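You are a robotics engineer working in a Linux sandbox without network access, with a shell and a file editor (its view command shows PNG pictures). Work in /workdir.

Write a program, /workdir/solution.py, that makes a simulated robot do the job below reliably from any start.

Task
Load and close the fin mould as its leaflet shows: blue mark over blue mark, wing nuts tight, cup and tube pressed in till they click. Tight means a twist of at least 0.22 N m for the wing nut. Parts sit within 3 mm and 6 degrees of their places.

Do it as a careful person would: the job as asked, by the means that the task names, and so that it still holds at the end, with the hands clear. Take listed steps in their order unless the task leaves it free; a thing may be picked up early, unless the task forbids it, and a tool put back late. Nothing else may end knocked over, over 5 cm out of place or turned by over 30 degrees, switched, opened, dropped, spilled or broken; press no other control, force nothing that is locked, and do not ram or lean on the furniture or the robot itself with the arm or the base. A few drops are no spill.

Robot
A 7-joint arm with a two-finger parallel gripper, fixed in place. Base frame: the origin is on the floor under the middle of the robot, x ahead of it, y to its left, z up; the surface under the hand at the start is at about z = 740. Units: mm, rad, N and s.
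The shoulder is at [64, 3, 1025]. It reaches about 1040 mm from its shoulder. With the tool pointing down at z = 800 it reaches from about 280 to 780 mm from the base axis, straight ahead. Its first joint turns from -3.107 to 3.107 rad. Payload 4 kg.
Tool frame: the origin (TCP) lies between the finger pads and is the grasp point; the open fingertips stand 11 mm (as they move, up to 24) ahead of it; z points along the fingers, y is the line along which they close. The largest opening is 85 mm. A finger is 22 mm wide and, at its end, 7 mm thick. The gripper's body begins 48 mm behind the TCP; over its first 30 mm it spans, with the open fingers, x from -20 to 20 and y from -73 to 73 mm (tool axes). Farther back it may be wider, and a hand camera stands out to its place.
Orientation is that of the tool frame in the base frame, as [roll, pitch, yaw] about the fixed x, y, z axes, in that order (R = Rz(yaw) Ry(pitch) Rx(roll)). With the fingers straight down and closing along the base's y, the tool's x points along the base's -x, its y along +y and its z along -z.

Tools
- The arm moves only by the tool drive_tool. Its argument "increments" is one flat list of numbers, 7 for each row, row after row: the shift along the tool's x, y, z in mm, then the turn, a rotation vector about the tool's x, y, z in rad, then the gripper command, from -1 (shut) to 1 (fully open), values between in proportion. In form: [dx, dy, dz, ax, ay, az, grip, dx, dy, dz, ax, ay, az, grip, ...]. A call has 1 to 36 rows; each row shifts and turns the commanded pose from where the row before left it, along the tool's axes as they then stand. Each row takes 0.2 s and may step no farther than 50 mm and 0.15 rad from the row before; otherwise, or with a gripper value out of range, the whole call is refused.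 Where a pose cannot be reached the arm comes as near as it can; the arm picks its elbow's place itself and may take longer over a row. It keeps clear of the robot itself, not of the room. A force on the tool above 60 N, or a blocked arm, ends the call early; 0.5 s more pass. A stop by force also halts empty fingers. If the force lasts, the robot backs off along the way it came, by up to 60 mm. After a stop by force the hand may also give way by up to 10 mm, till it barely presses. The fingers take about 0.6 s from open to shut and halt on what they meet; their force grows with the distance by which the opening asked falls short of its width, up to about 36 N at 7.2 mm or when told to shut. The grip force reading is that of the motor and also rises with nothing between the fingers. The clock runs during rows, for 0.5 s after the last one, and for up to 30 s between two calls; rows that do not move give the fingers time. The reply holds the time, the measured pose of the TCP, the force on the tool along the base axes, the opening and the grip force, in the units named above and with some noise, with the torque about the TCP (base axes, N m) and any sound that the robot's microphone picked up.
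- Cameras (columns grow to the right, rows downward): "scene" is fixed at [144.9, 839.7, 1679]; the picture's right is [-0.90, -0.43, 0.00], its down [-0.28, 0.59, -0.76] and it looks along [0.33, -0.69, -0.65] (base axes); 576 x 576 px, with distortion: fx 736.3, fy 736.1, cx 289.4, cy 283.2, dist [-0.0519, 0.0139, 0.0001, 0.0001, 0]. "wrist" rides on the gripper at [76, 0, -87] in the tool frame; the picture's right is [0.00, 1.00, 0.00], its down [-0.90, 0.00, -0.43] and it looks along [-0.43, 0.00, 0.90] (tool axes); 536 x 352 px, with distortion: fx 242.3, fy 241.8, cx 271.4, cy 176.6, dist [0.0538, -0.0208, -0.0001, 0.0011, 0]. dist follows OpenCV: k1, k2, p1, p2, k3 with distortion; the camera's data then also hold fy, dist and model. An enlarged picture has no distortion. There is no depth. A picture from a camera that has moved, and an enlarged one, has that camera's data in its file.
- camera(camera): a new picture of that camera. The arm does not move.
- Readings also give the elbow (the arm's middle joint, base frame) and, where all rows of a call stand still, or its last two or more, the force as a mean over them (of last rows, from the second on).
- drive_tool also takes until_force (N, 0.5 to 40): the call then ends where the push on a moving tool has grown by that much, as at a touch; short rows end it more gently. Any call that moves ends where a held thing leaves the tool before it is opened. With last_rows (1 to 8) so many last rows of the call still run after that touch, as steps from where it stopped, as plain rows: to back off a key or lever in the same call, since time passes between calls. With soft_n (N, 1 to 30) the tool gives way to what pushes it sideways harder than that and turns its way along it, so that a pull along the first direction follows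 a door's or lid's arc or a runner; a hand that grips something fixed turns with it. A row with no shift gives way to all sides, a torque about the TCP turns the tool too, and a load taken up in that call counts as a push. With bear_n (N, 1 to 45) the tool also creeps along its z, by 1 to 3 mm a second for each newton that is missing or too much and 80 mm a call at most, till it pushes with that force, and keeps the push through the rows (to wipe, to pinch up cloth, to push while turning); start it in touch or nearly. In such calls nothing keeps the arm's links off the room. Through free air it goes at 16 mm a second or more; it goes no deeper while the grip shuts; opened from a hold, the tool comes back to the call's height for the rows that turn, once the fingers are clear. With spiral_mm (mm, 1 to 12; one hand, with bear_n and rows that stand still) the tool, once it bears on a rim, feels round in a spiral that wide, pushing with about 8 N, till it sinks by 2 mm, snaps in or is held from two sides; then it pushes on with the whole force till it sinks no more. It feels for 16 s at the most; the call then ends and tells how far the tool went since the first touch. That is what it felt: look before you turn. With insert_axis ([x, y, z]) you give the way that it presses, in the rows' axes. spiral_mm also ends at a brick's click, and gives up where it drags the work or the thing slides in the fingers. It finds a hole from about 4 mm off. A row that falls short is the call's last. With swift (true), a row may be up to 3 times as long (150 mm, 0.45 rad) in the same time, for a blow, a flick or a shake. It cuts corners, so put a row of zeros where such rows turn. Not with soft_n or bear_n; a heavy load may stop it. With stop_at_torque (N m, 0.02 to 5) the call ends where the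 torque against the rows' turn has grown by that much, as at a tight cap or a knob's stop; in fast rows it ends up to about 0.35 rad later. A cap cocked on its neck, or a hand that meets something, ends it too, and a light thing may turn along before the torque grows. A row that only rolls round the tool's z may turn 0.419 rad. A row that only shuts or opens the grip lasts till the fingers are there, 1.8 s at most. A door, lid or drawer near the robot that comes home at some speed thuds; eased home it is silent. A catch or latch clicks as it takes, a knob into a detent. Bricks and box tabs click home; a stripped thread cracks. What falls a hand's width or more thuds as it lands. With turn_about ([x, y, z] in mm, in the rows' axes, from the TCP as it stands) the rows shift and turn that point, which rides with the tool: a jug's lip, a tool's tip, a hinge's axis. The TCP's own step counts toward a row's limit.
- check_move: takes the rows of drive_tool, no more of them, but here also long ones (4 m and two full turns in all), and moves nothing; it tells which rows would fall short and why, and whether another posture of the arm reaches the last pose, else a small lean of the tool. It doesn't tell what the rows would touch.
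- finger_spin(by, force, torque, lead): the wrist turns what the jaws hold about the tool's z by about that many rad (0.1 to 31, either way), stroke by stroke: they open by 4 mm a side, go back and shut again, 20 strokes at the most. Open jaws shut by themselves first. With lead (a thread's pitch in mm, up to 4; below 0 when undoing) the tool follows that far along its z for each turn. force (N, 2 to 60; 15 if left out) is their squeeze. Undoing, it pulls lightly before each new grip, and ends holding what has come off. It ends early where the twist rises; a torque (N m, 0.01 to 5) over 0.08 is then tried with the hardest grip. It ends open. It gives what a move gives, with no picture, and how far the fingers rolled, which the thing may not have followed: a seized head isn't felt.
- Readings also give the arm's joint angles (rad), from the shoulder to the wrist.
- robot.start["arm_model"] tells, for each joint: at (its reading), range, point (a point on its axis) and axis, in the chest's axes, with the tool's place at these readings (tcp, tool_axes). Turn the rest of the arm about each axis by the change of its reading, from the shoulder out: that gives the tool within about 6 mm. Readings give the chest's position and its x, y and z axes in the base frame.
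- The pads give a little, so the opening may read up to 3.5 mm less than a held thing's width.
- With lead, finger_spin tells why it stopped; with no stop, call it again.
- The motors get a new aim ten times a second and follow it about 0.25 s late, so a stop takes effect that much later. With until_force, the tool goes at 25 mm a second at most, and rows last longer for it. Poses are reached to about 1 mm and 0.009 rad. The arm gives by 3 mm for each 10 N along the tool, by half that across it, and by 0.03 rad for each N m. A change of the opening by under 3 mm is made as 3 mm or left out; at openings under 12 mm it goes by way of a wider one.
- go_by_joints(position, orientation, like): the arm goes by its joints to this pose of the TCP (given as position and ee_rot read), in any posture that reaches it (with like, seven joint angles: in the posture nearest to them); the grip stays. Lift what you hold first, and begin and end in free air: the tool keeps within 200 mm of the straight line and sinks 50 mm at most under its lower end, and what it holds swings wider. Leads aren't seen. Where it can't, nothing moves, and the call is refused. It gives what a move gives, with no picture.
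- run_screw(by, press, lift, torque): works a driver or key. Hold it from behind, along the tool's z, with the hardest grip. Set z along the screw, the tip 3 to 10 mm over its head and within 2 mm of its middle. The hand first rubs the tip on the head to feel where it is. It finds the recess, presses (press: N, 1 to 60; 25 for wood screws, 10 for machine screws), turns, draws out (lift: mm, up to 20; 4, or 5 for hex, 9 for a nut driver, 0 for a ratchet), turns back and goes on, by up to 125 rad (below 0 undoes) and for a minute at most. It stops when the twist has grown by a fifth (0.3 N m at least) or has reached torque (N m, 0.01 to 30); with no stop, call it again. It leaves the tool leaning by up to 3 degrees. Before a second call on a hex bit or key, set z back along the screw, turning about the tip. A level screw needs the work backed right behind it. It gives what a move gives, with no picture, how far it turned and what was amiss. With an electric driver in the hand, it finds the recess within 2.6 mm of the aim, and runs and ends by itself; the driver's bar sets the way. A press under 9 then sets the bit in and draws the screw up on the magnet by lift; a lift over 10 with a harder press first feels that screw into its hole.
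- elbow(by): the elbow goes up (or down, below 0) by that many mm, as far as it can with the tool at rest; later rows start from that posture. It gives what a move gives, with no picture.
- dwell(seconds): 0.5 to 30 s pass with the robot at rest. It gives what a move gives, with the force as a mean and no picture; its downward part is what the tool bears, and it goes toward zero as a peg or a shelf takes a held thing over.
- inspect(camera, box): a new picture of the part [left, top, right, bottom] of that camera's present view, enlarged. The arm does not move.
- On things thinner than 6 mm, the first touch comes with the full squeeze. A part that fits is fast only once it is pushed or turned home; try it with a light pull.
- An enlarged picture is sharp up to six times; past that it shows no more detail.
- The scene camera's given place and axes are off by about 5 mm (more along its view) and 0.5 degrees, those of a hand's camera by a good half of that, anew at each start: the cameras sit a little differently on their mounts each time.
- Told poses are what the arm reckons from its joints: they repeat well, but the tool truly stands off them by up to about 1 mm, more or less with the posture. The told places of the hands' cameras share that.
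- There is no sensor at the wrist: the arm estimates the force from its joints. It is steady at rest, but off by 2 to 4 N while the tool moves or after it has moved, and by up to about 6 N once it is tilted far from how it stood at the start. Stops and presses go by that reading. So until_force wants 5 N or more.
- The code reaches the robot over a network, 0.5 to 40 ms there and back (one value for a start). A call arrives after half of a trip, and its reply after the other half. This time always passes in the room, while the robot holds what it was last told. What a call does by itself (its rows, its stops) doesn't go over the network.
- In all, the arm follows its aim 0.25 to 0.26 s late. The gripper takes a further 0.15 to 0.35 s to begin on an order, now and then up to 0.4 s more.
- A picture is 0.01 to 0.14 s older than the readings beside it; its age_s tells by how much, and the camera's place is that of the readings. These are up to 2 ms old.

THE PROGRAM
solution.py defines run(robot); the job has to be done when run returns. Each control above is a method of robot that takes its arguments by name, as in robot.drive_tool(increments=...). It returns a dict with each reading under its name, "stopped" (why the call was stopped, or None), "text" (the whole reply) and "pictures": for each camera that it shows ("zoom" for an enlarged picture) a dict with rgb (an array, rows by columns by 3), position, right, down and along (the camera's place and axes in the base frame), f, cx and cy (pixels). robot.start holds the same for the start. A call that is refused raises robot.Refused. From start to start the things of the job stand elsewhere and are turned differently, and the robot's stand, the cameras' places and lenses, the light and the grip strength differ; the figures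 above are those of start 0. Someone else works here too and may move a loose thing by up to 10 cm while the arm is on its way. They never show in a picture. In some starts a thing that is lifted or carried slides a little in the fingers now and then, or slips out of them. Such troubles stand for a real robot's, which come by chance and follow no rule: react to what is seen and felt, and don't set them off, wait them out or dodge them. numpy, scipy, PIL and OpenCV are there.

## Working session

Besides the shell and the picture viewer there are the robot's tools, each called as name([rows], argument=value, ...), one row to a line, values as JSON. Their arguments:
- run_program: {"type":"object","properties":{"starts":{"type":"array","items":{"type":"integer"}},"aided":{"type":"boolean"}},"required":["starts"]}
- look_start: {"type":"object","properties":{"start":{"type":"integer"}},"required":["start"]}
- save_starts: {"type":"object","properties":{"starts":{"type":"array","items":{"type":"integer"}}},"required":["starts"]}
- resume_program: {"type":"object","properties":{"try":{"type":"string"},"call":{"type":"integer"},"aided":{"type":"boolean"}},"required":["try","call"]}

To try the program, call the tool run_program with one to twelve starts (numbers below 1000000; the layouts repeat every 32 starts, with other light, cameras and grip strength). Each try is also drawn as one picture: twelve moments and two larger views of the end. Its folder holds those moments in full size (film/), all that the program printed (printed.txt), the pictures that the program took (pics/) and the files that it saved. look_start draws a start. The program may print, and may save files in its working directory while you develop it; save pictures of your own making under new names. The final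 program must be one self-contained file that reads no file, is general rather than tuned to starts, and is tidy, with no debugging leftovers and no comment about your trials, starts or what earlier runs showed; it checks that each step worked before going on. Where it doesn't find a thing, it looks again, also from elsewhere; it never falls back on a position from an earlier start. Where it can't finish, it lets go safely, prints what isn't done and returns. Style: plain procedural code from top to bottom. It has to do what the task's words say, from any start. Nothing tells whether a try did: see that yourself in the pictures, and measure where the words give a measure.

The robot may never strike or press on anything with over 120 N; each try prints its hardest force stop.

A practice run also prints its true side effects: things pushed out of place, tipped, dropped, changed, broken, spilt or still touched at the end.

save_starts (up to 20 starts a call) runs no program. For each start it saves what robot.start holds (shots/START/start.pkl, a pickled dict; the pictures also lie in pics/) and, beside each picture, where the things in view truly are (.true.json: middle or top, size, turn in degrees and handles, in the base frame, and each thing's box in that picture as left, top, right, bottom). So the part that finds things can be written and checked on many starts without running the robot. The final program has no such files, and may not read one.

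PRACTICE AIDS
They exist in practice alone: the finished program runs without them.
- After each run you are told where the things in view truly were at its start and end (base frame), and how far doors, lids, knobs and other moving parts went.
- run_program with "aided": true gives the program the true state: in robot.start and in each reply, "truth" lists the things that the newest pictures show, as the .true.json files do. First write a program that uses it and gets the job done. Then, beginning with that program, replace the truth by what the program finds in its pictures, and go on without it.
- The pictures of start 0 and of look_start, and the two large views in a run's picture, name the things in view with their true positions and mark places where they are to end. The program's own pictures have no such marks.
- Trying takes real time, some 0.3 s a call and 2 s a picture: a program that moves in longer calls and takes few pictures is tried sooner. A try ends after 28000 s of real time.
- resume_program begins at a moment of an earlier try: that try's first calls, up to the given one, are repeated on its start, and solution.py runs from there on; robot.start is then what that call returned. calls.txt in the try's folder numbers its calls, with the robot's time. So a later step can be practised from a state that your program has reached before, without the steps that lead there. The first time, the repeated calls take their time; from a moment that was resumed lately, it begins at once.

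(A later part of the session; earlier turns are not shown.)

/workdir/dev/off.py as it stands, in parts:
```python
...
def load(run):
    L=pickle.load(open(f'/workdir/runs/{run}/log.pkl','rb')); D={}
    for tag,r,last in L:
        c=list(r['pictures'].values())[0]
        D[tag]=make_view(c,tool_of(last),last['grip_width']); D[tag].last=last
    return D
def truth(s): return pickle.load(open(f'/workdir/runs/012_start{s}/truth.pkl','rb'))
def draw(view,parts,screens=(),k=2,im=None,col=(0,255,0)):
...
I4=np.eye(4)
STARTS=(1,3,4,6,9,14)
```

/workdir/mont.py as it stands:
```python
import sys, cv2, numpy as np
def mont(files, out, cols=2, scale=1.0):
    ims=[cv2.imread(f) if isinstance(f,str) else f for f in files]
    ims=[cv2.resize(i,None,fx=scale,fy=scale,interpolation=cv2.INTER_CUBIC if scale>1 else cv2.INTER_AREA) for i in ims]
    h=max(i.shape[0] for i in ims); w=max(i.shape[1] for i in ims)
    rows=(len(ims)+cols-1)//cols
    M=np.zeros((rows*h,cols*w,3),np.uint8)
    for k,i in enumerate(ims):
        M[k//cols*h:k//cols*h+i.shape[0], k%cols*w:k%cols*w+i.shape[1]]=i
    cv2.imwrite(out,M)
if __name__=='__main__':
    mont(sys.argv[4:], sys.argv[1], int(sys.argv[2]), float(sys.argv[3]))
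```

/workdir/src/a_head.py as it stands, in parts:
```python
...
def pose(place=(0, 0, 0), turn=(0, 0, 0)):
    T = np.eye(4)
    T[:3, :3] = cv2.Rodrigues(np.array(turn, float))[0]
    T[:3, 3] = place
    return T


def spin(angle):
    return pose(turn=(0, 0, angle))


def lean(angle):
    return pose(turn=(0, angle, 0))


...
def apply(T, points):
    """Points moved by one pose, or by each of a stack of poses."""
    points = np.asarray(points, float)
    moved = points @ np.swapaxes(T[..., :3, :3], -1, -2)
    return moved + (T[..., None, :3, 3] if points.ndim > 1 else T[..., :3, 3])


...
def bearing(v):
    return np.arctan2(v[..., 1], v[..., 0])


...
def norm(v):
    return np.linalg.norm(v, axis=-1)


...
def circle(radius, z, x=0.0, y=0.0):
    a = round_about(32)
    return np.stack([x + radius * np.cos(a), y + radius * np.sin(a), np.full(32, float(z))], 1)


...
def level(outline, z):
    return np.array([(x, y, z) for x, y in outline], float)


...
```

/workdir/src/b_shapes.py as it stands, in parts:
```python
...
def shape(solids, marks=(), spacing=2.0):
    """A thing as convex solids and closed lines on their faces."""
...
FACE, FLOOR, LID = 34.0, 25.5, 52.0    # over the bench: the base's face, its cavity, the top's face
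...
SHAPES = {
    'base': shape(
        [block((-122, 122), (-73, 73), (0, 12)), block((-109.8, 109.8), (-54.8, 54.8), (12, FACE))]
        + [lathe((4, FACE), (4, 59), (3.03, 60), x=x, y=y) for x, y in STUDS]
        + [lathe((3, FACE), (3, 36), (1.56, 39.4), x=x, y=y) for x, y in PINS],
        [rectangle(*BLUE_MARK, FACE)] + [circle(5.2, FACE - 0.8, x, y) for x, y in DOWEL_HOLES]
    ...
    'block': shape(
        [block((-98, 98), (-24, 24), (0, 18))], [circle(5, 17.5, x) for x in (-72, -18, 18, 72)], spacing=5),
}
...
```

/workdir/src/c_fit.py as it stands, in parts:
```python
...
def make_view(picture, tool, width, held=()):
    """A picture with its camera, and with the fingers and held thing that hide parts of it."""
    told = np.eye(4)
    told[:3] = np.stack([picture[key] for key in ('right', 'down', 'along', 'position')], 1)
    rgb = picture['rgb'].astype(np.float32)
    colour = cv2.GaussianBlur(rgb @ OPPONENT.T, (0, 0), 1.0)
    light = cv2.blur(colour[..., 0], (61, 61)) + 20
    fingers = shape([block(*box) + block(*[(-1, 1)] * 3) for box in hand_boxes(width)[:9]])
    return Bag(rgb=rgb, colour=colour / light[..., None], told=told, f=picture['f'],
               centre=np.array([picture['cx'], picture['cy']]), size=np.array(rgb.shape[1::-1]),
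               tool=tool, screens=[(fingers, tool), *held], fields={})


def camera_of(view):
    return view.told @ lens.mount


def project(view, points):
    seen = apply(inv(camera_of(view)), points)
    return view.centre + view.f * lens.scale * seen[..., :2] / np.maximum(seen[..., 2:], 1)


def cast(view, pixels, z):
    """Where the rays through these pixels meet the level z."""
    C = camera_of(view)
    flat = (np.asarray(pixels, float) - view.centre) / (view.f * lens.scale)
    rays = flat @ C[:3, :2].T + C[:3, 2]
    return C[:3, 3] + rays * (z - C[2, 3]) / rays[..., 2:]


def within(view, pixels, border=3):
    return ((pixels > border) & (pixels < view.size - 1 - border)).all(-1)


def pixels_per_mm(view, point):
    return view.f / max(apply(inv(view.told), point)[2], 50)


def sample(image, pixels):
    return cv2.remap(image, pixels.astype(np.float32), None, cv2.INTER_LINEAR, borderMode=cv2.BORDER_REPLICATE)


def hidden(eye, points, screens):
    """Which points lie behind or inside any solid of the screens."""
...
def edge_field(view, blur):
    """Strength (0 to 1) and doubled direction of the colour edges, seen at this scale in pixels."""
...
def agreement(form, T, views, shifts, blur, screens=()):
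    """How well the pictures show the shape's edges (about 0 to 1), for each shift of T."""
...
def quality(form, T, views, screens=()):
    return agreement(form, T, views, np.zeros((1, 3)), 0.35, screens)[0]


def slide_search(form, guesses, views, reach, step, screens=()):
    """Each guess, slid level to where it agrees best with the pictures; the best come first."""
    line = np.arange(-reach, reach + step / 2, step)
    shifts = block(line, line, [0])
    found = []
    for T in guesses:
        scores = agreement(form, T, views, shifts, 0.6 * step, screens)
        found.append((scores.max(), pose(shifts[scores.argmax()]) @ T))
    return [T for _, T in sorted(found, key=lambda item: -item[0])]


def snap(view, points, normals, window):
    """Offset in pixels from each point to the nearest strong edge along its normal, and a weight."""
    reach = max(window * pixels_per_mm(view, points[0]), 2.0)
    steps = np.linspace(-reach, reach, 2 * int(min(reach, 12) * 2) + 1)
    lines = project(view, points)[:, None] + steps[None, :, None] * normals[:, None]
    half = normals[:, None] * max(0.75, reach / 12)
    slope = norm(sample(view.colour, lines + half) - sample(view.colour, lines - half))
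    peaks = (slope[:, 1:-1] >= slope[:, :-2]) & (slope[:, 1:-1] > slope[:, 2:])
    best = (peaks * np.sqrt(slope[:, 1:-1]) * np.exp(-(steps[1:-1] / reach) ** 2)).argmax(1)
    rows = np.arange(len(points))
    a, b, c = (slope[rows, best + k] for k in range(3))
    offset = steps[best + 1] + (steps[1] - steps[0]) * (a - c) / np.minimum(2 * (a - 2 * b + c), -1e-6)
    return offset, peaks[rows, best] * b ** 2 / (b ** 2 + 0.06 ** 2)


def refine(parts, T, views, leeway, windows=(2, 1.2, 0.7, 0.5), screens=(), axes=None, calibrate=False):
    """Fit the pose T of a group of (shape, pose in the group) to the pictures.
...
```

```bash
cd /workdir && python3 - <<'E'
s=open('src/b_shapes.py').read()
s=s.replace("[circle(5, 17.5, x) for x in (-72, -18, 18, 72)]","[circle(5.5, 17.5, x) for x in (-73, -28, 74)]")
open('src/b_shapes.py','w').write(s)
s=open('src/c_fit.py').read()
a=s.index("def slide_search"); b=s.index("def snap")
s=s[:a]+'''def slide_search(form, guesses, views, reach, step, screens=(), plane=np.eye(3)[:2]):
    """Each guess, slid in the plane to where it agrees best with the pictures; the best come first."""
    line = np.arange(-reach, reach + step / 2, step)
    shifts = np.array(list(product(line, line))) @ plane
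    found = []
    for T in guesses:
        scores = agreement(form, T, views, shifts, 0.6 * step, screens)
        found.append((scores.max(), pose(shifts[scores.argmax()]) @ T))
    return [T for _, T in sorted(found, key=lambda item: -item[0])]


'''+s[b:]
s=s.replace("tool=tool, screens=[(fingers, tool), *held], fields={})","screens=[(fingers, tool), *held], fields={}, masks={})")
open('src/c_fit.py','w').write(s)
E
cat > src/d_world.py <<'E'


# ---------------------------------------------------------------- what stands where

MAP_CORNER, MAP_SIZE = np.array([50, -750]), np.array([1100, 1500])


def mould_parts():
    """The base and the parts that sit in it, each as (shape, pose in the mould)."""
    return [(SHAPES['base'], np.eye(4))] + [(SHAPES[step.kind], step.seat) for step in world.done]


def scenery(skip=None):
    """Everything known but the one thing to skip, each as (shape, pose)."""
    mould = [] if world.mould is None else [(form, world.mould @ seat) for form, seat in mould_parts()]
    return mould + world.clutter + [(SHAPES[t.kind], t.T) for t in world.loose if t is not skip]


def around(T, form, skip=None):
    """The known things that are near enough to hide a part of this one."""
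    middle = apply(T, form.middle)
    return [(other, at) for other, at in scenery(skip)
            if norm(apply(at, other.middle) - middle) < other.radius + form.radius + 40]


def height_map(things):
    """The height of the highest thing over each square millimetre of the bench."""
    heights = np.full(MAP_SIZE, BENCH, np.float32)
    for form, T in things:
        for solid, planes in zip(form.solids, form.planes):
            corners = apply(T, solid)
            outline = cv2.convexHull((corners[:, :2] - MAP_CORNER).round().astype(np.int32))[:, 0]
            low = np.clip(outline.min(0), 0, MAP_SIZE - 1)
            inside = np.zeros(np.clip(outline.max(0) + 1, low + 1, MAP_SIZE) - low, np.uint8)
            cv2.fillConvexPoly(inside, np.ascontiguousarray((outline - low)[:, ::-1], np.int32), 1)
            cells = np.argwhere(inside) + low
            roofs = planes @ inv(T)
            roofs = roofs[roofs[:, 2] > 0.2]
            z = -((cells + MAP_CORNER) @ roofs[:, :2].T + roofs[:, 3]) / roofs[:, 2]
            z = np.clip(z.min(1), corners[:, 2].min(), corners[:, 2].max())
            heights[tuple(cells.T)] = np.maximum(heights[tuple(cells.T)], z)
    return heights


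def widened(heights, margin):
    return cv2.dilate(heights, cv2.getStructuringElement(cv2.MORPH_ELLIPSE, (2 * margin + 1,) * 2))


def height_at(heights, points):
    cells = np.clip((points[..., :2] - MAP_CORNER + 0.5).astype(int), 0, MAP_SIZE - 1)
    return heights[cells[..., 0], cells[..., 1]]


def headroom(heights, poses, points):
    """For each pose, how far the points that ride on it could sink before they meet something."""
    placed = apply(poses, points)
    return (placed[..., 2] - height_at(heights, placed)).min(-1)


# ---------------------------------------------------------------- finding things

def turns(count, tilt=np.eye(4), full=2 * np.pi):
    return [spin(full * i / count) @ tilt for i in range(count)]


def flips(*angles):
    return [spin(angle + half) for angle in angles for half in (0, np.pi)]


# colour and area (square mm) of the patch that gives a thing away, the point where that patch lies,
# the ways that it stands, the ways that it may lie, and how many of it the job has
LOOKS = {
    'base': ('blue', (150, 800), (-45, -46.5, FACE), flips(-0.05, 0, 0.05), [], 1),
    'top': ('blue', (150, 800), (-45, -46.5, 18), flips(-0.05, 0, 0.05), [], 1),
    'core': ('green', (3000, 9000), (37, 5, 17), flips(-0.2, -0.15, -0.1, -0.05), [], 1),
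    'cup': ('red', (400, 2200), (0, 0, 22), [turn for tilt in (1.35, 1.57, 1.8) for turn in turns(24, lean(tilt))],
            [lean(np.pi)], 1),
    'tube': ('grey', (40, 1100), (0, 0, 38), turns(1), turns(36, lean(np.pi / 2)), 1),
    'nut': ('grey', (90, 1000), (0, 0, 7), turns(12, full=np.pi), turns(24, pose(turn=(2.06, 0, 0))), 2),
    'bush': ('brass', (25, 420), (0, 0, 15), turns(1), turns(12, lean(np.pi / 2), np.pi), 2),
    'dowel': ('grey', (14, 420), (0, 0, 35), turns(1), turns(18, lean(np.pi / 2), np.pi), 2),
}


def colour_mask(view, colour):
    if not view.masks:
        logs = np.log(cv2.GaussianBlur(view.rgb, (0, 0), 0.8) + 8)
        a, b = logs[..., 0] - logs[..., 1], logs[..., 1] - logs[..., 2]
        ground = cv2.medianBlur(np.clip(128 + 100 * (a + b), 0, 255).astype(np.uint8), 81) / 100 - 1.28
        pale = (abs(a) < 0.1) & (abs(b) < 0.14)
        view.masks.update(blue=(a < -0.3) & (b < -0.33), green=(a < -0.07) & (b > 0.13),
                          red=(a > 0.62) & (b < a - 0.45), brass=(b > 0.42) & (b > a + 0.3),
                          pale=pale, grey=pale & (abs(a + b - ground) > 0.11))
    return cv2.morphologyEx(view.masks[colour].astype(np.uint8), cv2.MORPH_OPEN, np.ones((2, 2), np.uint8))


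def patches(views, colour, smallest, largest):
    """Patches of a colour on the bench; those seen most steeply come first."""
    found = []
    for view in views:
        for contour in cv2.findContours(colour_mask(view, colour), cv2.RETR_EXTERNAL, cv2.CHAIN_APPROX_NONE)[0]:
            outline = cast(view, contour[:, 0], BENCH)
            moments = cv2.moments(cv2.convexHull(outline[:, :2].astype(np.float32)))
            if smallest < moments['m00'] < largest:
                place = np.array([moments['m10'] / moments['m00'], moments['m01'] / moments['m00'], BENCH])
                found.append(Bag(view=view, outline=outline, place=place, pixel=project(view, place),
                                 whole=within(view, contour[:, 0], 0).all(),
                                 way=np.arctan2(2 * moments['mu11'], moments['mu20'] - moments['mu02']) / 2))
    return sorted(found, key=lambda patch: norm(patch.place - patch.view.told[:3, 3]))


def find_leaflet(views):
    """The leaflet leans back from its foot, which is the near border of its white."""
    outlines = [p.outline for p in patches(views, 'pale', 3000, np.inf)
                if p.outline[:, 0].min() > 550 and -400 < p.place[1] < 500]
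    if not outlines:
        return []
    points = np.vstack(outlines)
    options = []
    for angle in np.arange(-0.6, 0.6, 0.01):
        local = apply(spin(-angle), points)
        foot = local[local[:, 0] < np.percentile(local[:, 0], 1) + 6]
        options.append((len(np.unique(foot[:, 1] // 5)), angle, foot))
    _, angle, foot = max(options, key=lambda option: option[0])
    ends = foot[:, 1].min() - 10, foot[:, 1].max() + 10
    wedge = np.array([(x, y, z) for x, z in ((0, 0), (0, 8), (125, 270), (200, 0)) for y in ends], float)
    return [(shape([wedge]), spin(angle) @ pose((np.median(foot[:, 0]) - 2, 0, BENCH)))]


def find_clutter(views):
    """Other people's grey and black things on the bench, as low obstacles."""
    found = []
    for patch in patches(views, 'pale', 1000, 4000):
        eye = patch.view.told[:3, 3]
        if patch.whole and not hidden(eye, patch.place[None], scenery() + found)[0]:
            outline = cast(patch.view, project(patch.view, patch.outline), BENCH + 10)[:, :2]
            found.append((shape([np.vstack([level(outline, z) for z in (BENCH, BENCH + 18)])]), np.eye(4)))
    return found


def rested(form, turn, floor):
    """The shape, turned so, with its lowest point on that floor."""
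    return pose((0, 0, floor - apply(turn, form.corners)[:, 2].min())) @ turn


def upright(T):
    return T[2, 2] > 0.999


def best_fit(kind, guesses, views, reach, step, screens=(), slack=0.0):
    """The best of the guesses, fitted to the pictures, and its quality."""
    form = SHAPES[kind]
    middle = apply(guesses[0], form.middle)
    views = [v for v in views if within(v, project(v, middle), -0.5 * form.radius * pixels_per_mm(v, middle))]
    views.sort(key=lambda view: norm(middle - view.told[:3, 3]))
    fits = []
    for T in slide_search(form, guesses, views[:2], reach, step, screens)[:3]:
        leeway = (3, 3, slack, 0, 0, 0.1) if upright(T) else (3, 3, 2 + slack, 0.1, 0.1, 0.1)
        windows = (6, 4, 2, 1.2, 0.8) if form.radius > 50 else (2.5, 1.5, 1, 0.6)
        T = refine([(form, np.eye(4))], T, views, leeway, windows, screens)
        fits.append((quality(form, T, views, screens), T))
    return max(fits, key=lambda fit: fit[0])


def search(kind, views, floors, fallen=False, slack=0.0):
    """Places (quality, pose) where such a thing seems to rest on one of the floors; the best come first."""
    colour, areas, anchor, standing, lying, _ = LOOKS[kind]
    form = SHAPES[kind]
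    ways, anchor = (lying, form.middle) if fallen else (standing, anchor)
    found, tried = [], []
    for patch, floor in product(patches(views, colour, *areas), floors):
        if not (ways and patch.whole):
            continue
        guesses = []
        for way in ways:
            T = rested(form, spin(patch.way) @ way, floor)
            point = apply(T, anchor)
            spot = cast(patch.view, patch.pixel, point[2])
            guesses.append(pose(spot - point) @ T)
        if spot[0] < 260 or any(norm(spot - other) < 5 for other in tried):
            continue
        tried.append(spot)
        if hidden(patch.view.told[:3, 3], spot[None], scenery())[0] or taken(spot, form.radius):
            continue
        found.append(best_fit(kind, guesses, views, 7.5, 1.5, around(guesses[0], form), slack))
    return sorted(found, key=lambda fit: -fit[0])


def taken(point, radius):
    """Whether a small known thing has this place already."""
    return any(form.radius < 30 and norm(apply(T, form.middle) - point)
               < 0.8 * form.radius + (4 if radius < 30 else 0) for form, T in scenery())
E
cd dev && cat > t7.py <<'E'
from off import *
cal=pickle.load(open('cal.pkl','rb'))
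for s in STARTS:
    D=load(f'012_start{s}'); Tr=truth(s); lens.mount,lens.scale=I4,1.
    sv=[v for t,v in D.items() if t.startswith('sv')]
    world.mould=None; world.loose=[]; world.done=[]; t=time.time()
    world.clutter=find_leaflet(sv)
    print('START',s,[(apply(T,f.middle).round(),np.degrees(bearing(T[:3,0])).round(),np.ptp(f.corners[:,1]).round()) for f,T in world.clutter],[(o['centre'],o['yaw']+90) for o in Tr if 'leaflet' in o['name']])
    for n in LOOKS:
        R=search(n,sv,[BENCH+10*(n=='tube')],slack=5*(n=='base'))
        C=np.array([o['centre'] for o in Tr if o['name'].split()[-1]==n.replace('base','mould')])
        print('  ',n,[(round(q,2),round(norm(C-apply(T,SHAPES[n].middle)).min(),1)) for q,T in R][:9],len(R),round(time.time()-t,1))
        if n=='base': lens.mount,lens.scale,world.mould=cal[s]
        else:
            k=0
            for q,T in R:
                if k<LOOKS[n][5] and not taken(apply(T,SHAPES[n].middle),1): world.loose.append(Bag(kind=n,T=T)); k+=1
    print('  clutter',[(f.middle.round(),f.radius.round()) for f,T in find_clutter(sv)])
E
python3 t7.py
```

```text
START 1 [(array([931.,  60., 875.]), np.float64(-7.0), np.float64(444.0))] [([926.0, 58.0, 873.0], -7.0)]
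   base [(np.float64(0.77), np.float64(3.7)), (np.float64(0.32), np.float64(303.1)), (np.float64(0.18), np.float64(9.3)), (np.float64(0.14), np.float64(23.9))] 4 0.9
   top [(np.float64(0.81), np.float64(1.9)), (np.float64(0.58), np.float64(280.1))] 2 1.1
   core [(np.float64(0.84), np.float64(2.1))] 1 1.2
   cup [(np.float64(0.79), np.float64(1.8))] 1 1.5
   tube [(np.float64(0.8), np.float64(0.5)), (np.float64(0.31), np.float64(323.9)), (np.float64(0.24), np.float64(162.4)), (np.float64(0.24), np.float64(234.0)), (np.float64(0.21), np.float64(163.4)), (np.float64(0.21), np.float64(145.8)), (np.float64(0.21), np.float64(239.8)), (np.float64(0.19), np.float64(344.8)), (np.float64(0.18), np.float64(408.9))] 39 2.5
   nut [(np.float64(0.6), np.float64(1.2)), (np.float64(0.59), np.float64(1.2)), (np.float64(0.2), np.float64(182.1)), (np.float64(0.19), np.float64(448.4)), (np.float64(0.16), np.float64(311.0)), (np.float64(0.14), np.float64(304.9)), (np.float64(0.14), np.float64(369.4)), (np.float64(0.14), np.float64(222.2)), (np.float64(0.13), np.float64(380.4))] 11 3.4
   bush [(np.float64(0.81), np.float64(1.1)), (np.float64(0.81), np.float64(1.5)), (np.float64(0.52), np.float64(132.3)), (np.float64(0.15), np.float64(355.3)), (np.float64(0.12), np.float64(479.0))] 5 3.5
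   dowel [(np.float64(0.65), np.float64(1.5)), (np.float64(0.58), np.float64(0.7)), (np.float64(0.47), np.float64(139.6)), (np.float64(0.17), np.float64(522.3)), (np.float64(0.17), np.float64(537.4)), (np.float64(0.17), np.float64(314.5)), (np.float64(0.16), np.float64(210.5)), (np.float64(0.14), np.float64(290.6)), (np.float64(0.13), np.float64(426.3))] 37 4.0
  clutter [(array([ 638., -382.,  749.]), np.float64(42.0)), (array([ 796., -311.,  749.]), np.float64(121.0))]
START 3 [(array([756.,  62., 875.]), np.float64(1.0), np.float64(424.0))] [([821.0, 109.0, 873.0], 11.0)]
   base [(np.float64(0.78), np.float64(3.8)), (np.float64(0.78), np.float64(3.8)), (np.float64(0.26), np.float64(331.5)), (np.float64(0.25), np.float64(331.8))] 4 1.3
   top [(np.float64(0.83), np.float64(0.8)), (np.float64(0.44), np.float64(327.0))] 2 1.6
   core [(np.float64(0.86), np.float64(1.4))] 1 1.8
   cup [(np.float64(0.78), np.float64(1.3))] 1 2.1
   tube [(np.float64(0.81), np.float64(0.5)), (np.float64(0.3), np.float64(322.3)), (np.float64(0.28), np.float64(311.8)), (np.float64(0.26), np.float64(207.6)), (np.float64(0.24), np.float64(250.0)), (np.float64(0.24), np.float64(189.1)), (np.float64(0.18), np.float64(340.6)), (np.float64(0.18), np.float64(511.4)), (np.float64(0.17), np.float64(351.4))] 50 3.5
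   nut [(np.float64(0.67), np.float64(0.7)), (np.float64(0.64), np.float64(0.9)), (np.float64(0.24), np.float64(461.5)), (np.float64(0.23), np.float64(314.6)), (np.float64(0.21), np.float64(288.8)), (np.float64(0.21), np.float64(510.6)), (np.float64(0.19), np.float64(444.0)), (np.float64(0.19), np.float64(286.5)), (np.float64(0.18), np.float64(565.5))] 24 6.1
   bush [(np.float64(0.85), np.float64(1.5)), (np.float64(0.8), np.float64(1.1)), (np.float64(0.31), np.float64(131.3)), (np.float64(0.13), np.float64(126.0))] 4 6.2
   dowel [(np.float64(0.65), np.float64(0.5)), (np.float64(0.58), np.float64(0.4)), (np.float64(0.45), np.float64(95.3)), (np.float64(0.36), np.float64(552.8)), (np.float64(0.23), np.float64(290.8)), (np.float64(0.22), np.float64(348.5)), (np.float64(0.21), np.float64(404.5)), (np.float64(0.21), np.float64(523.2)), (np.float64(0.19), np.float64(345.2))] 59 7.1
  clutter [(array([510., 248., 749.]), np.float64(52.0)), (array([648., -29., 749.]), np.float64(31.0)), (array([ 415., -379.,  749.]), np.float64(37.0)), (array([ 411., -273.,  749.]), np.float64(23.0)), (array([605., 290., 749.]), np.float64(32.0)), (array([222., 483., 749.]), np.float64(37.0))]
START 4 [(array([846.,  -7., 875.]), np.float64(-14.0), np.float64(446.0))] [([843.0, -2.0, 873.0], -14.0)]
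   base [(np.float64(0.76), np.float64(5.0)), (np.float64(0.39), np.float64(322.4)), (np.float64(0.35), np.float64(322.4)), (np.float64(0.28), np.float64(21.6)), (np.float64(0.28), np.float64(21.7))] 5 1.8
   top [(np.float64(0.87), np.float64(0.8)), (np.float64(0.57), np.float64(314.4))] 2 2.0
   core [(np.float64(0.82), np.float64(2.2))] 1 2.2
   cup [(np.float64(0.78), np.float64(3.7))] 1 2.7
   tube [(np.float64(0.84), np.float64(1.2)), (np.float64(0.43), np.float64(99.5)), (np.float64(0.29), np.float64(393.3)), (np.float64(0.28), np.float64(257.7)), (np.float64(0.24), np.float64(131.7)), (np.float64(0.23), np.float64(368.6)), (np.float64(0.22), np.float64(343.9)), (np.float64(0.21), np.float64(121.8)), (np.float64(0.2), np.float64(319.3))] 64 4.1
   nut [(np.float64(0.64), np.float64(0.7)), (np.float64(0.62), np.float64(0.7)), (np.float64(0.25), np.float64(281.3)), (np.float64(0.25), np.float64(177.5)), (np.float64(0.24), np.float64(160.6)), (np.float64(0.23), np.float64(340.8)), (np.float64(0.19), np.float64(274.1)), (np.float64(0.19), np.float64(156.2)), (np.float64(0.18), np.float64(332.2))] 26 6.9
   bush [(np.float64(0.82), np.float64(1.4)), (np.float64(0.79), np.float64(1.2)), (np.float64(0.49), np.float64(163.0)), (np.float64(0.47), np.float64(189.4))] 4 7.1
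   dowel [(np.float64(0.61), np.float64(1.7)), (np.float64(0.55), np.float64(0.5)), (np.float64(0.27), np.float64(339.7)), (np.float64(0.21), np.float64(429.6)), (np.float64(0.21), np.float64(186.5)), (np.float64(0.2), np.float64(283.9)), (np.float64(0.2), np.float64(379.4)), (np.float64(0.2), np.float64(416.3)), (np.float64(0.2), np.float64(275.4))] 91 8.6
  clutter [(array([ 465., -335.,  749.]), np.float64(39.0)), (array([ 563., -483.,  749.]), np.float64(32.0))]
START 6 [(array([983.,  84., 875.]), np.float64(-2.0), np.float64(424.0))] []
   base [(np.float64(0.79), np.float64(2.5)), (np.float64(0.3), np.float64(3.5)), (np.float64(0.2), np.float64(256.7))] 3 1.2
   top [(np.float64(0.85), np.float64(0.2)), (np.float64(0.36), np.float64(269.0))] 2 1.5
   core [] 0 1.5
   cup [(np.float64(0.8), np.float64(1.5))] 1 1.8
   tube [(np.float64(0.72), np.float64(0.7)), (np.float64(0.3), np.float64(240.6)), (np.float64(0.3), np.float64(240.7)), (np.float64(0.25), np.float64(312.7)), (np.float64(0.25), np.float64(286.8)), (np.float64(0.19), np.float64(158.3)), (np.float64(0.18), np.float64(162.5)), (np.float64(0.17), np.float64(339.3)), (np.float64(0.13), np.float64(351.1))] 26 2.6
   nut [(np.float64(0.58), np.float64(0.8)), (np.float64(0.53), np.float64(0.7)), (np.float64(0.27), np.float64(130.0)), (np.float64(0.22), np.float64(164.1)), (np.float64(0.17), np.float64(199.0)), (np.float64(0.17), np.float64(230.9)), (np.float64(0.16), np.float64(561.4)), (np.float64(0.11), np.float64(432.1)), (np.float64(0.11), np.float64(258.4))] 9 3.6
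   bush [(np.float64(0.86), np.float64(1.3)), (np.float64(0.82), np.float64(1.2)), (np.float64(0.31), np.float64(728.0)), (np.float64(0.19), np.float64(713.5)), (np.float64(0.18), np.float64(707.2)), (np.float64(0.15), np.float64(741.3))] 6 3.7
   dowel [(np.float64(0.69), np.float64(0.4)), (np.float64(0.6), np.float64(0.7)), (np.float64(0.21), np.float64(158.3)), (np.float64(0.2), np.float64(208.4)), (np.float64(0.19), np.float64(376.8)), (np.float64(0.18), np.float64(525.5)), (np.float64(0.16), np.float64(537.0)), (np.float64(0.16), np.float64(206.1)), (np.float64(0.15), np.float64(305.0))] 31 4.3
  clutter [(array([ 638., -431.,  749.]), np.float64(41.0)), (array([ 518., -430.,  749.]), np.float64(36.0))]
START 9 [(array([907., -14., 875.]), np.float64(-3.0), np.float64(416.0))] [([911.0, 3.0, 873.0], -4.0)]
   base [(np.float64(0.76), np.float64(6.2)), (np.float64(0.3), np.float64(23.6)), (np.float64(0.23), np.float64(253.0)), (np.float64(0.22), np.float64(250.5))] 4 1.3
   top [(np.float64(0.87), np.float64(2.1)), (np.float64(0.39), np.float64(237.2))] 2 1.6
   core [(np.float64(0.83), np.float64(2.1))] 1 1.7
   cup [(np.float64(0.91), np.float64(1.4))] 1 2.1
   tube [(np.float64(0.85), np.float64(2.1)), (np.float64(0.3), np.float64(192.1)), (np.float64(0.28), np.float64(189.5)), (np.float64(0.27), np.float64(170.0)), (np.float64(0.21), np.float64(97.5)), (np.float64(0.2), np.float64(170.4)), (np.float64(0.18), np.float64(87.9)), (np.float64(0.17), np.float64(61.8)), (np.float64(0.16), np.float64(61.7))] 36 3.0
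   nut [(np.float64(0.61), np.float64(1.7)), (np.float64(0.54), np.float64(2.2)), (np.float64(0.28), np.float64(226.5)), (np.float64(0.25), np.float64(144.5)), (np.float64(0.2), np.float64(137.8)), (np.float64(0.18), np.float64(480.1)), (np.float64(0.12), np.float64(574.9)), (np.float64(0.11), np.float64(197.8)), (np.float64(0.11), np.float64(190.1))] 13 4.3
   bush [(np.float64(0.83), np.float64(1.9)), (np.float64(0.8), np.float64(2.5))] 2 4.4
   dowel [(np.float64(0.6), np.float64(2.4)), (np.float64(0.59), np.float64(1.6)), (np.float64(0.35), np.float64(523.9)), (np.float64(0.26), np.float64(598.9)), (np.float64(0.24), np.float64(272.6)), (np.float64(0.24), np.float64(273.2)), (np.float64(0.18), np.float64(576.8)), (np.float64(0.18), np.float64(144.6)), (np.float64(0.18), np.float64(492.6))] 39 5.1
  clutter [(array([ 464., -482.,  749.]), np.float64(37.0)), (array([ 586., -480.,  749.]), np.float64(42.0))]
START 14 [(array([806.,  55., 875.]), np.float64(12.0), np.float64(444.0))] [([804.0, 54.0, 873.0], 13.0)]
   base [(np.float64(0.81), np.float64(5.5)), (np.float64(0.79), np.float64(6.9)), (np.float64(0.28), np.float64(293.1)), (np.float64(0.21), np.float64(16.1)), (np.float64(0.21), np.float64(293.3))] 5 1.6
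   top [(np.float64(0.88), np.float64(1.1)), (np.float64(0.56), np.float64(280.0))] 2 1.9
   core [(np.float64(0.84), np.float64(1.7))] 1 2.1
   cup [(np.float64(0.77), np.float64(1.2))] 1 2.4
   tube [(np.float64(0.83), np.float64(1.4)), (np.float64(0.29), np.float64(101.1)), (np.float64(0.29), np.float64(103.1)), (np.float64(0.27), np.float64(246.0)), (np.float64(0.25), np.float64(174.7)), (np.float64(0.24), np.float64(173.1)), (np.float64(0.19), np.float64(139.3)), (np.float64(0.18), np.float64(439.3)), (np.float64(0.17), np.float64(335.0))] 51 3.6
   nut [(np.float64(0.61), np.float64(1.0)), (np.float64(0.6), np.float64(0.8)), (np.float64(0.27), np.float64(346.1)), (np.float64(0.25), np.float64(218.3)), (np.float64(0.23), np.float64(407.9)), (np.float64(0.23), np.float64(183.5)), (np.float64(0.21), np.float64(329.5)), (np.float64(0.2), np.float64(193.8)), (np.float64(0.17), np.float64(604.2))] 20 5.5
   bush [(np.float64(0.85), np.float64(1.1)), (np.float64(0.84), np.float64(1.2)), (np.float64(0.14), np.float64(93.8)), (np.float64(0.04), np.float64(68.4))] 4 5.6
   dowel [(np.float64(0.66), np.float64(0.6)), (np.float64(0.58), np.float64(0.7)), (np.float64(0.24), np.float64(219.3)), (np.float64(0.22), np.float64(243.1)), (np.float64(0.22), np.float64(65.7)), (np.float64(0.21), np.float64(369.6)), (np.float64(0.21), np.float64(266.2)), (np.float64(0.21), np.float64(279.0)), (np.float64(0.2), np.float64(54.9))] 56 6.5
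  clutter [(array([ 416., -384.,  749.]), np.float64(38.0)), (array([ 663., -317.,  749.]), np.float64(77.0))]
```

```bash
cd /workdir && python3 - <<'E'
s=open('src/d_world.py').read()
a=s.index("def find_leaflet"); b=s.index("def rested")
s=s[:a]+'''def find_leaflet(views):
    """The leaflet, as a wedge that leans back from the first long sharp border of its white."""
    points = np.zeros((0, 3))
    for patch in patches(views, 'pale', 3000, np.inf):
        sharp = norm(sample(edge_field(patch.view, 1.5), project(patch.view, patch.outline)[None])[0]) > 0.6
        points = np.vstack([points, patch.outline[sharp]])
    points = points[(points[:, 0] > 550) & (abs(points[:, 1] - 50) < 400)]
    lines = []
    for angle in np.arange(-0.6, 0.6, 0.015):
        local = apply(spin(-angle), points)
        for offset in np.unique(local[:, 0] // 4) * 4:
            reach = np.unique(local[abs(local[:, 0] - offset) < 4, 1] // 5) * 5
            if len(reach) >= 16:
                lines.append(Bag(length=len(reach), angle=angle, offset=offset, ends=np.percentile(reach, (2, 98))))
    if not lines:
        return []
    longest = max(lines, key=lambda line: line.length)
    foot = min((line for line in lines if line.angle == longest.angle and line.length > 0.6 * longest.length),
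               key=lambda line: line.offset)
    spare = max(15, 435 - np.ptp(foot.ends))
    wedge = [(x, y, z) for x, z in ((0, 0), (0, 8), (125, 270), (200, 0)) for y in foot.ends + (-spare, spare)]
    return [(shape([np.array(wedge)]), spin(foot.angle) @ pose((foot.offset, 0, BENCH)))]


'''+s[b:]
a=s.index("def search(")
s=s[:a]+'''def covered(patch, solids_only):
    """Whether a known thing explains the patch. Flat tops may be left out, since parts can lie on them."""
    things = scenery()
    if solids_only:
        things = [(Bag(planes=[planes for solid, planes in zip(form.solids, form.planes)
                               if np.ptp(solid, axis=0).max() < 60]), T) for form, T in things]
    return hidden(camera_of(patch.view)[:3, 3], patch.place[None], things + world.clutter)[0]


def search(kind, views, floor=BENCH, fallen=False, slack=0.0):
    """Places (quality, pose) where such a thing seems to rest on that floor; the best come first."""
    colour, areas, anchor, standing, lying, _ = LOOKS[kind]
    form = SHAPES[kind]
    ways, anchor = (lying, form.middle) if fallen else (standing, anchor)
    found, tried = [], []
    for patch in patches(views, colour, *areas) if ways else []:
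        guesses = []
        for way in ways:
            T = rested(form, spin(patch.way) @ way, floor)
            point = apply(T, anchor)
            spot = cast(patch.view, patch.pixel, point[2])
            guesses.append(pose(spot - point) @ T)
        fresh = all(norm(spot - other) > 5 for other in tried)
        if patch.whole and fresh and spot[0] > 260 and not covered(patch, floor > BENCH):
            tried.append(spot)
            found.append(best_fit(kind, guesses, views, 7.5, 1.5, around(guesses[0], form), slack))
    return sorted(found, key=lambda fit: -fit[0])
'''
open('src/d_world.py','w').write(s)
E
cd dev && sed -i "s/\[BENCH+10\*(n=='tube')\]/BENCH+10*(n=='tube')/; s/ and not taken(apply(T,SHAPES\[n\].middle),1)//; /find_clutter/d; s/(round(q,2),round(norm(C-apply(T,SHAPES\[n\].middle)).min(),1)) for q,T in R\]\[:9\]/f'{q:.2f}@{norm(C-apply(T,SHAPES[n].middle)).min():.0f}' for q,T in R][:4]/" t7.py && python3 t7.py
```

```text
START 1 [(array([932.,  58., 875.]), np.float64(-8.0), np.float64(462.0))] [([926.0, 58.0, 873.0], -7.0)]
   base ['0.77@4', '0.32@303', '0.18@9', '0.14@24'] 4 1.4
   top ['0.81@2'] 1 1.4
   core ['0.84@2'] 1 1.6
   cup ['0.79@2'] 1 2.0
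   tube ['0.80@1', '0.31@324', '0.24@162', '0.21@163'] 30 2.8
   nut ['0.60@1', '0.59@1', '0.20@182', '0.16@311'] 10 3.9
   bush ['0.81@1', '0.81@2'] 2 3.9
   dowel ['0.65@1', '0.58@1', '0.17@522', '0.17@537'] 29 4.5
START 3 [(array([849.,  -3., 875.]), np.float64(11.0), np.float64(645.0))] [([821.0, 109.0, 873.0], 11.0)]
   base ['0.78@4', '0.78@4', '0.26@332', '0.25@332'] 4 1.9
   top ['0.83@1'] 1 2.1
   core ['0.86@1'] 1 2.3
   cup ['0.78@1'] 1 2.6
   tube ['0.81@0', '0.30@322', '0.28@312', '0.26@208'] 45 3.6
   nut ['0.67@1', '0.64@1', '0.24@461', '0.23@315'] 22 6.2
   bush ['0.85@1', '0.80@1'] 2 6.2
   dowel ['0.65@0', '0.58@0', '0.36@553', '0.23@291'] 54 7.2
START 4 [(array([846.,  -6., 875.]), np.float64(-15.0), np.float64(472.0))] [([843.0, -2.0, 873.0], -14.0)]
   base ['0.76@5', '0.39@322', '0.35@322', '0.28@22'] 5 2.2
   top ['0.87@1'] 1 2.4
   core ['0.82@2'] 1 2.5
   cup ['0.78@4'] 1 2.9
   tube ['0.84@1', '0.43@100', '0.29@393', '0.28@258'] 59 4.2
   nut ['0.64@1', '0.62@1', '0.25@281', '0.25@178'] 26 6.9
   bush ['0.82@1', '0.79@1'] 2 7.0
   dowel ['0.61@2', '0.55@1', '0.27@340', '0.21@430'] 84 8.3
START 6 [(array([984., 146., 875.]), np.float64(-3.0), np.float64(610.0))] []
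   base ['0.79@2', '0.30@4', '0.20@257'] 3 1.4
   top ['0.85@0'] 1 1.6
   core [] 0 1.6
   cup ['0.80@2'] 1 2.0
   tube ['0.72@1', '0.30@241', '0.30@241', '0.25@313'] 25 2.6
   nut ['0.58@1', '0.53@1', '0.27@130', '0.22@164'] 9 3.6
   bush ['0.86@1', '0.82@1'] 2 3.7
   dowel ['0.69@0', '0.60@1', '0.21@158', '0.20@208'] 30 4.2
START 9 [(array([910.,  -3., 875.]), np.float64(-4.0), np.float64(466.0))] [([911.0, 3.0, 873.0], -4.0)]
   base ['0.76@6', '0.30@24', '0.23@253', '0.22@250'] 4 1.6
   top ['0.87@2'] 1 1.7
   core ['0.83@2'] 1 1.8
   cup ['0.91@1'] 1 2.2
   tube ['0.85@2', '0.30@192', '0.28@189', '0.27@170'] 29 3.0
   nut ['0.61@2', '0.54@2', '0.28@226', '0.25@145'] 12 4.3
   bush ['0.83@2', '0.80@3'] 2 4.4
   dowel ['0.60@2', '0.59@2', '0.26@599', '0.24@273'] 34 5.1
START 14 [(array([806.,  57., 875.]), np.float64(12.0), np.float64(472.0))] [([804.0, 54.0, 873.0], 13.0)]
   base ['0.81@5', '0.79@7', '0.28@293', '0.21@16'] 5 2.2
   top ['0.88@1'] 1 2.4
   core ['0.84@2'] 1 2.6
   cup ['0.77@1'] 1 3.0
   tube ['0.83@1', '0.29@101', '0.29@103', '0.27@246'] 44 3.9
   nut ['0.61@1', '0.60@1', '0.27@346', '0.25@218'] 20 5.9
   bush ['0.85@1', '0.84@1'] 2 6.0
   dowel ['0.66@1', '0.58@1', '0.24@219', '0.22@243'] 50 6.8
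```

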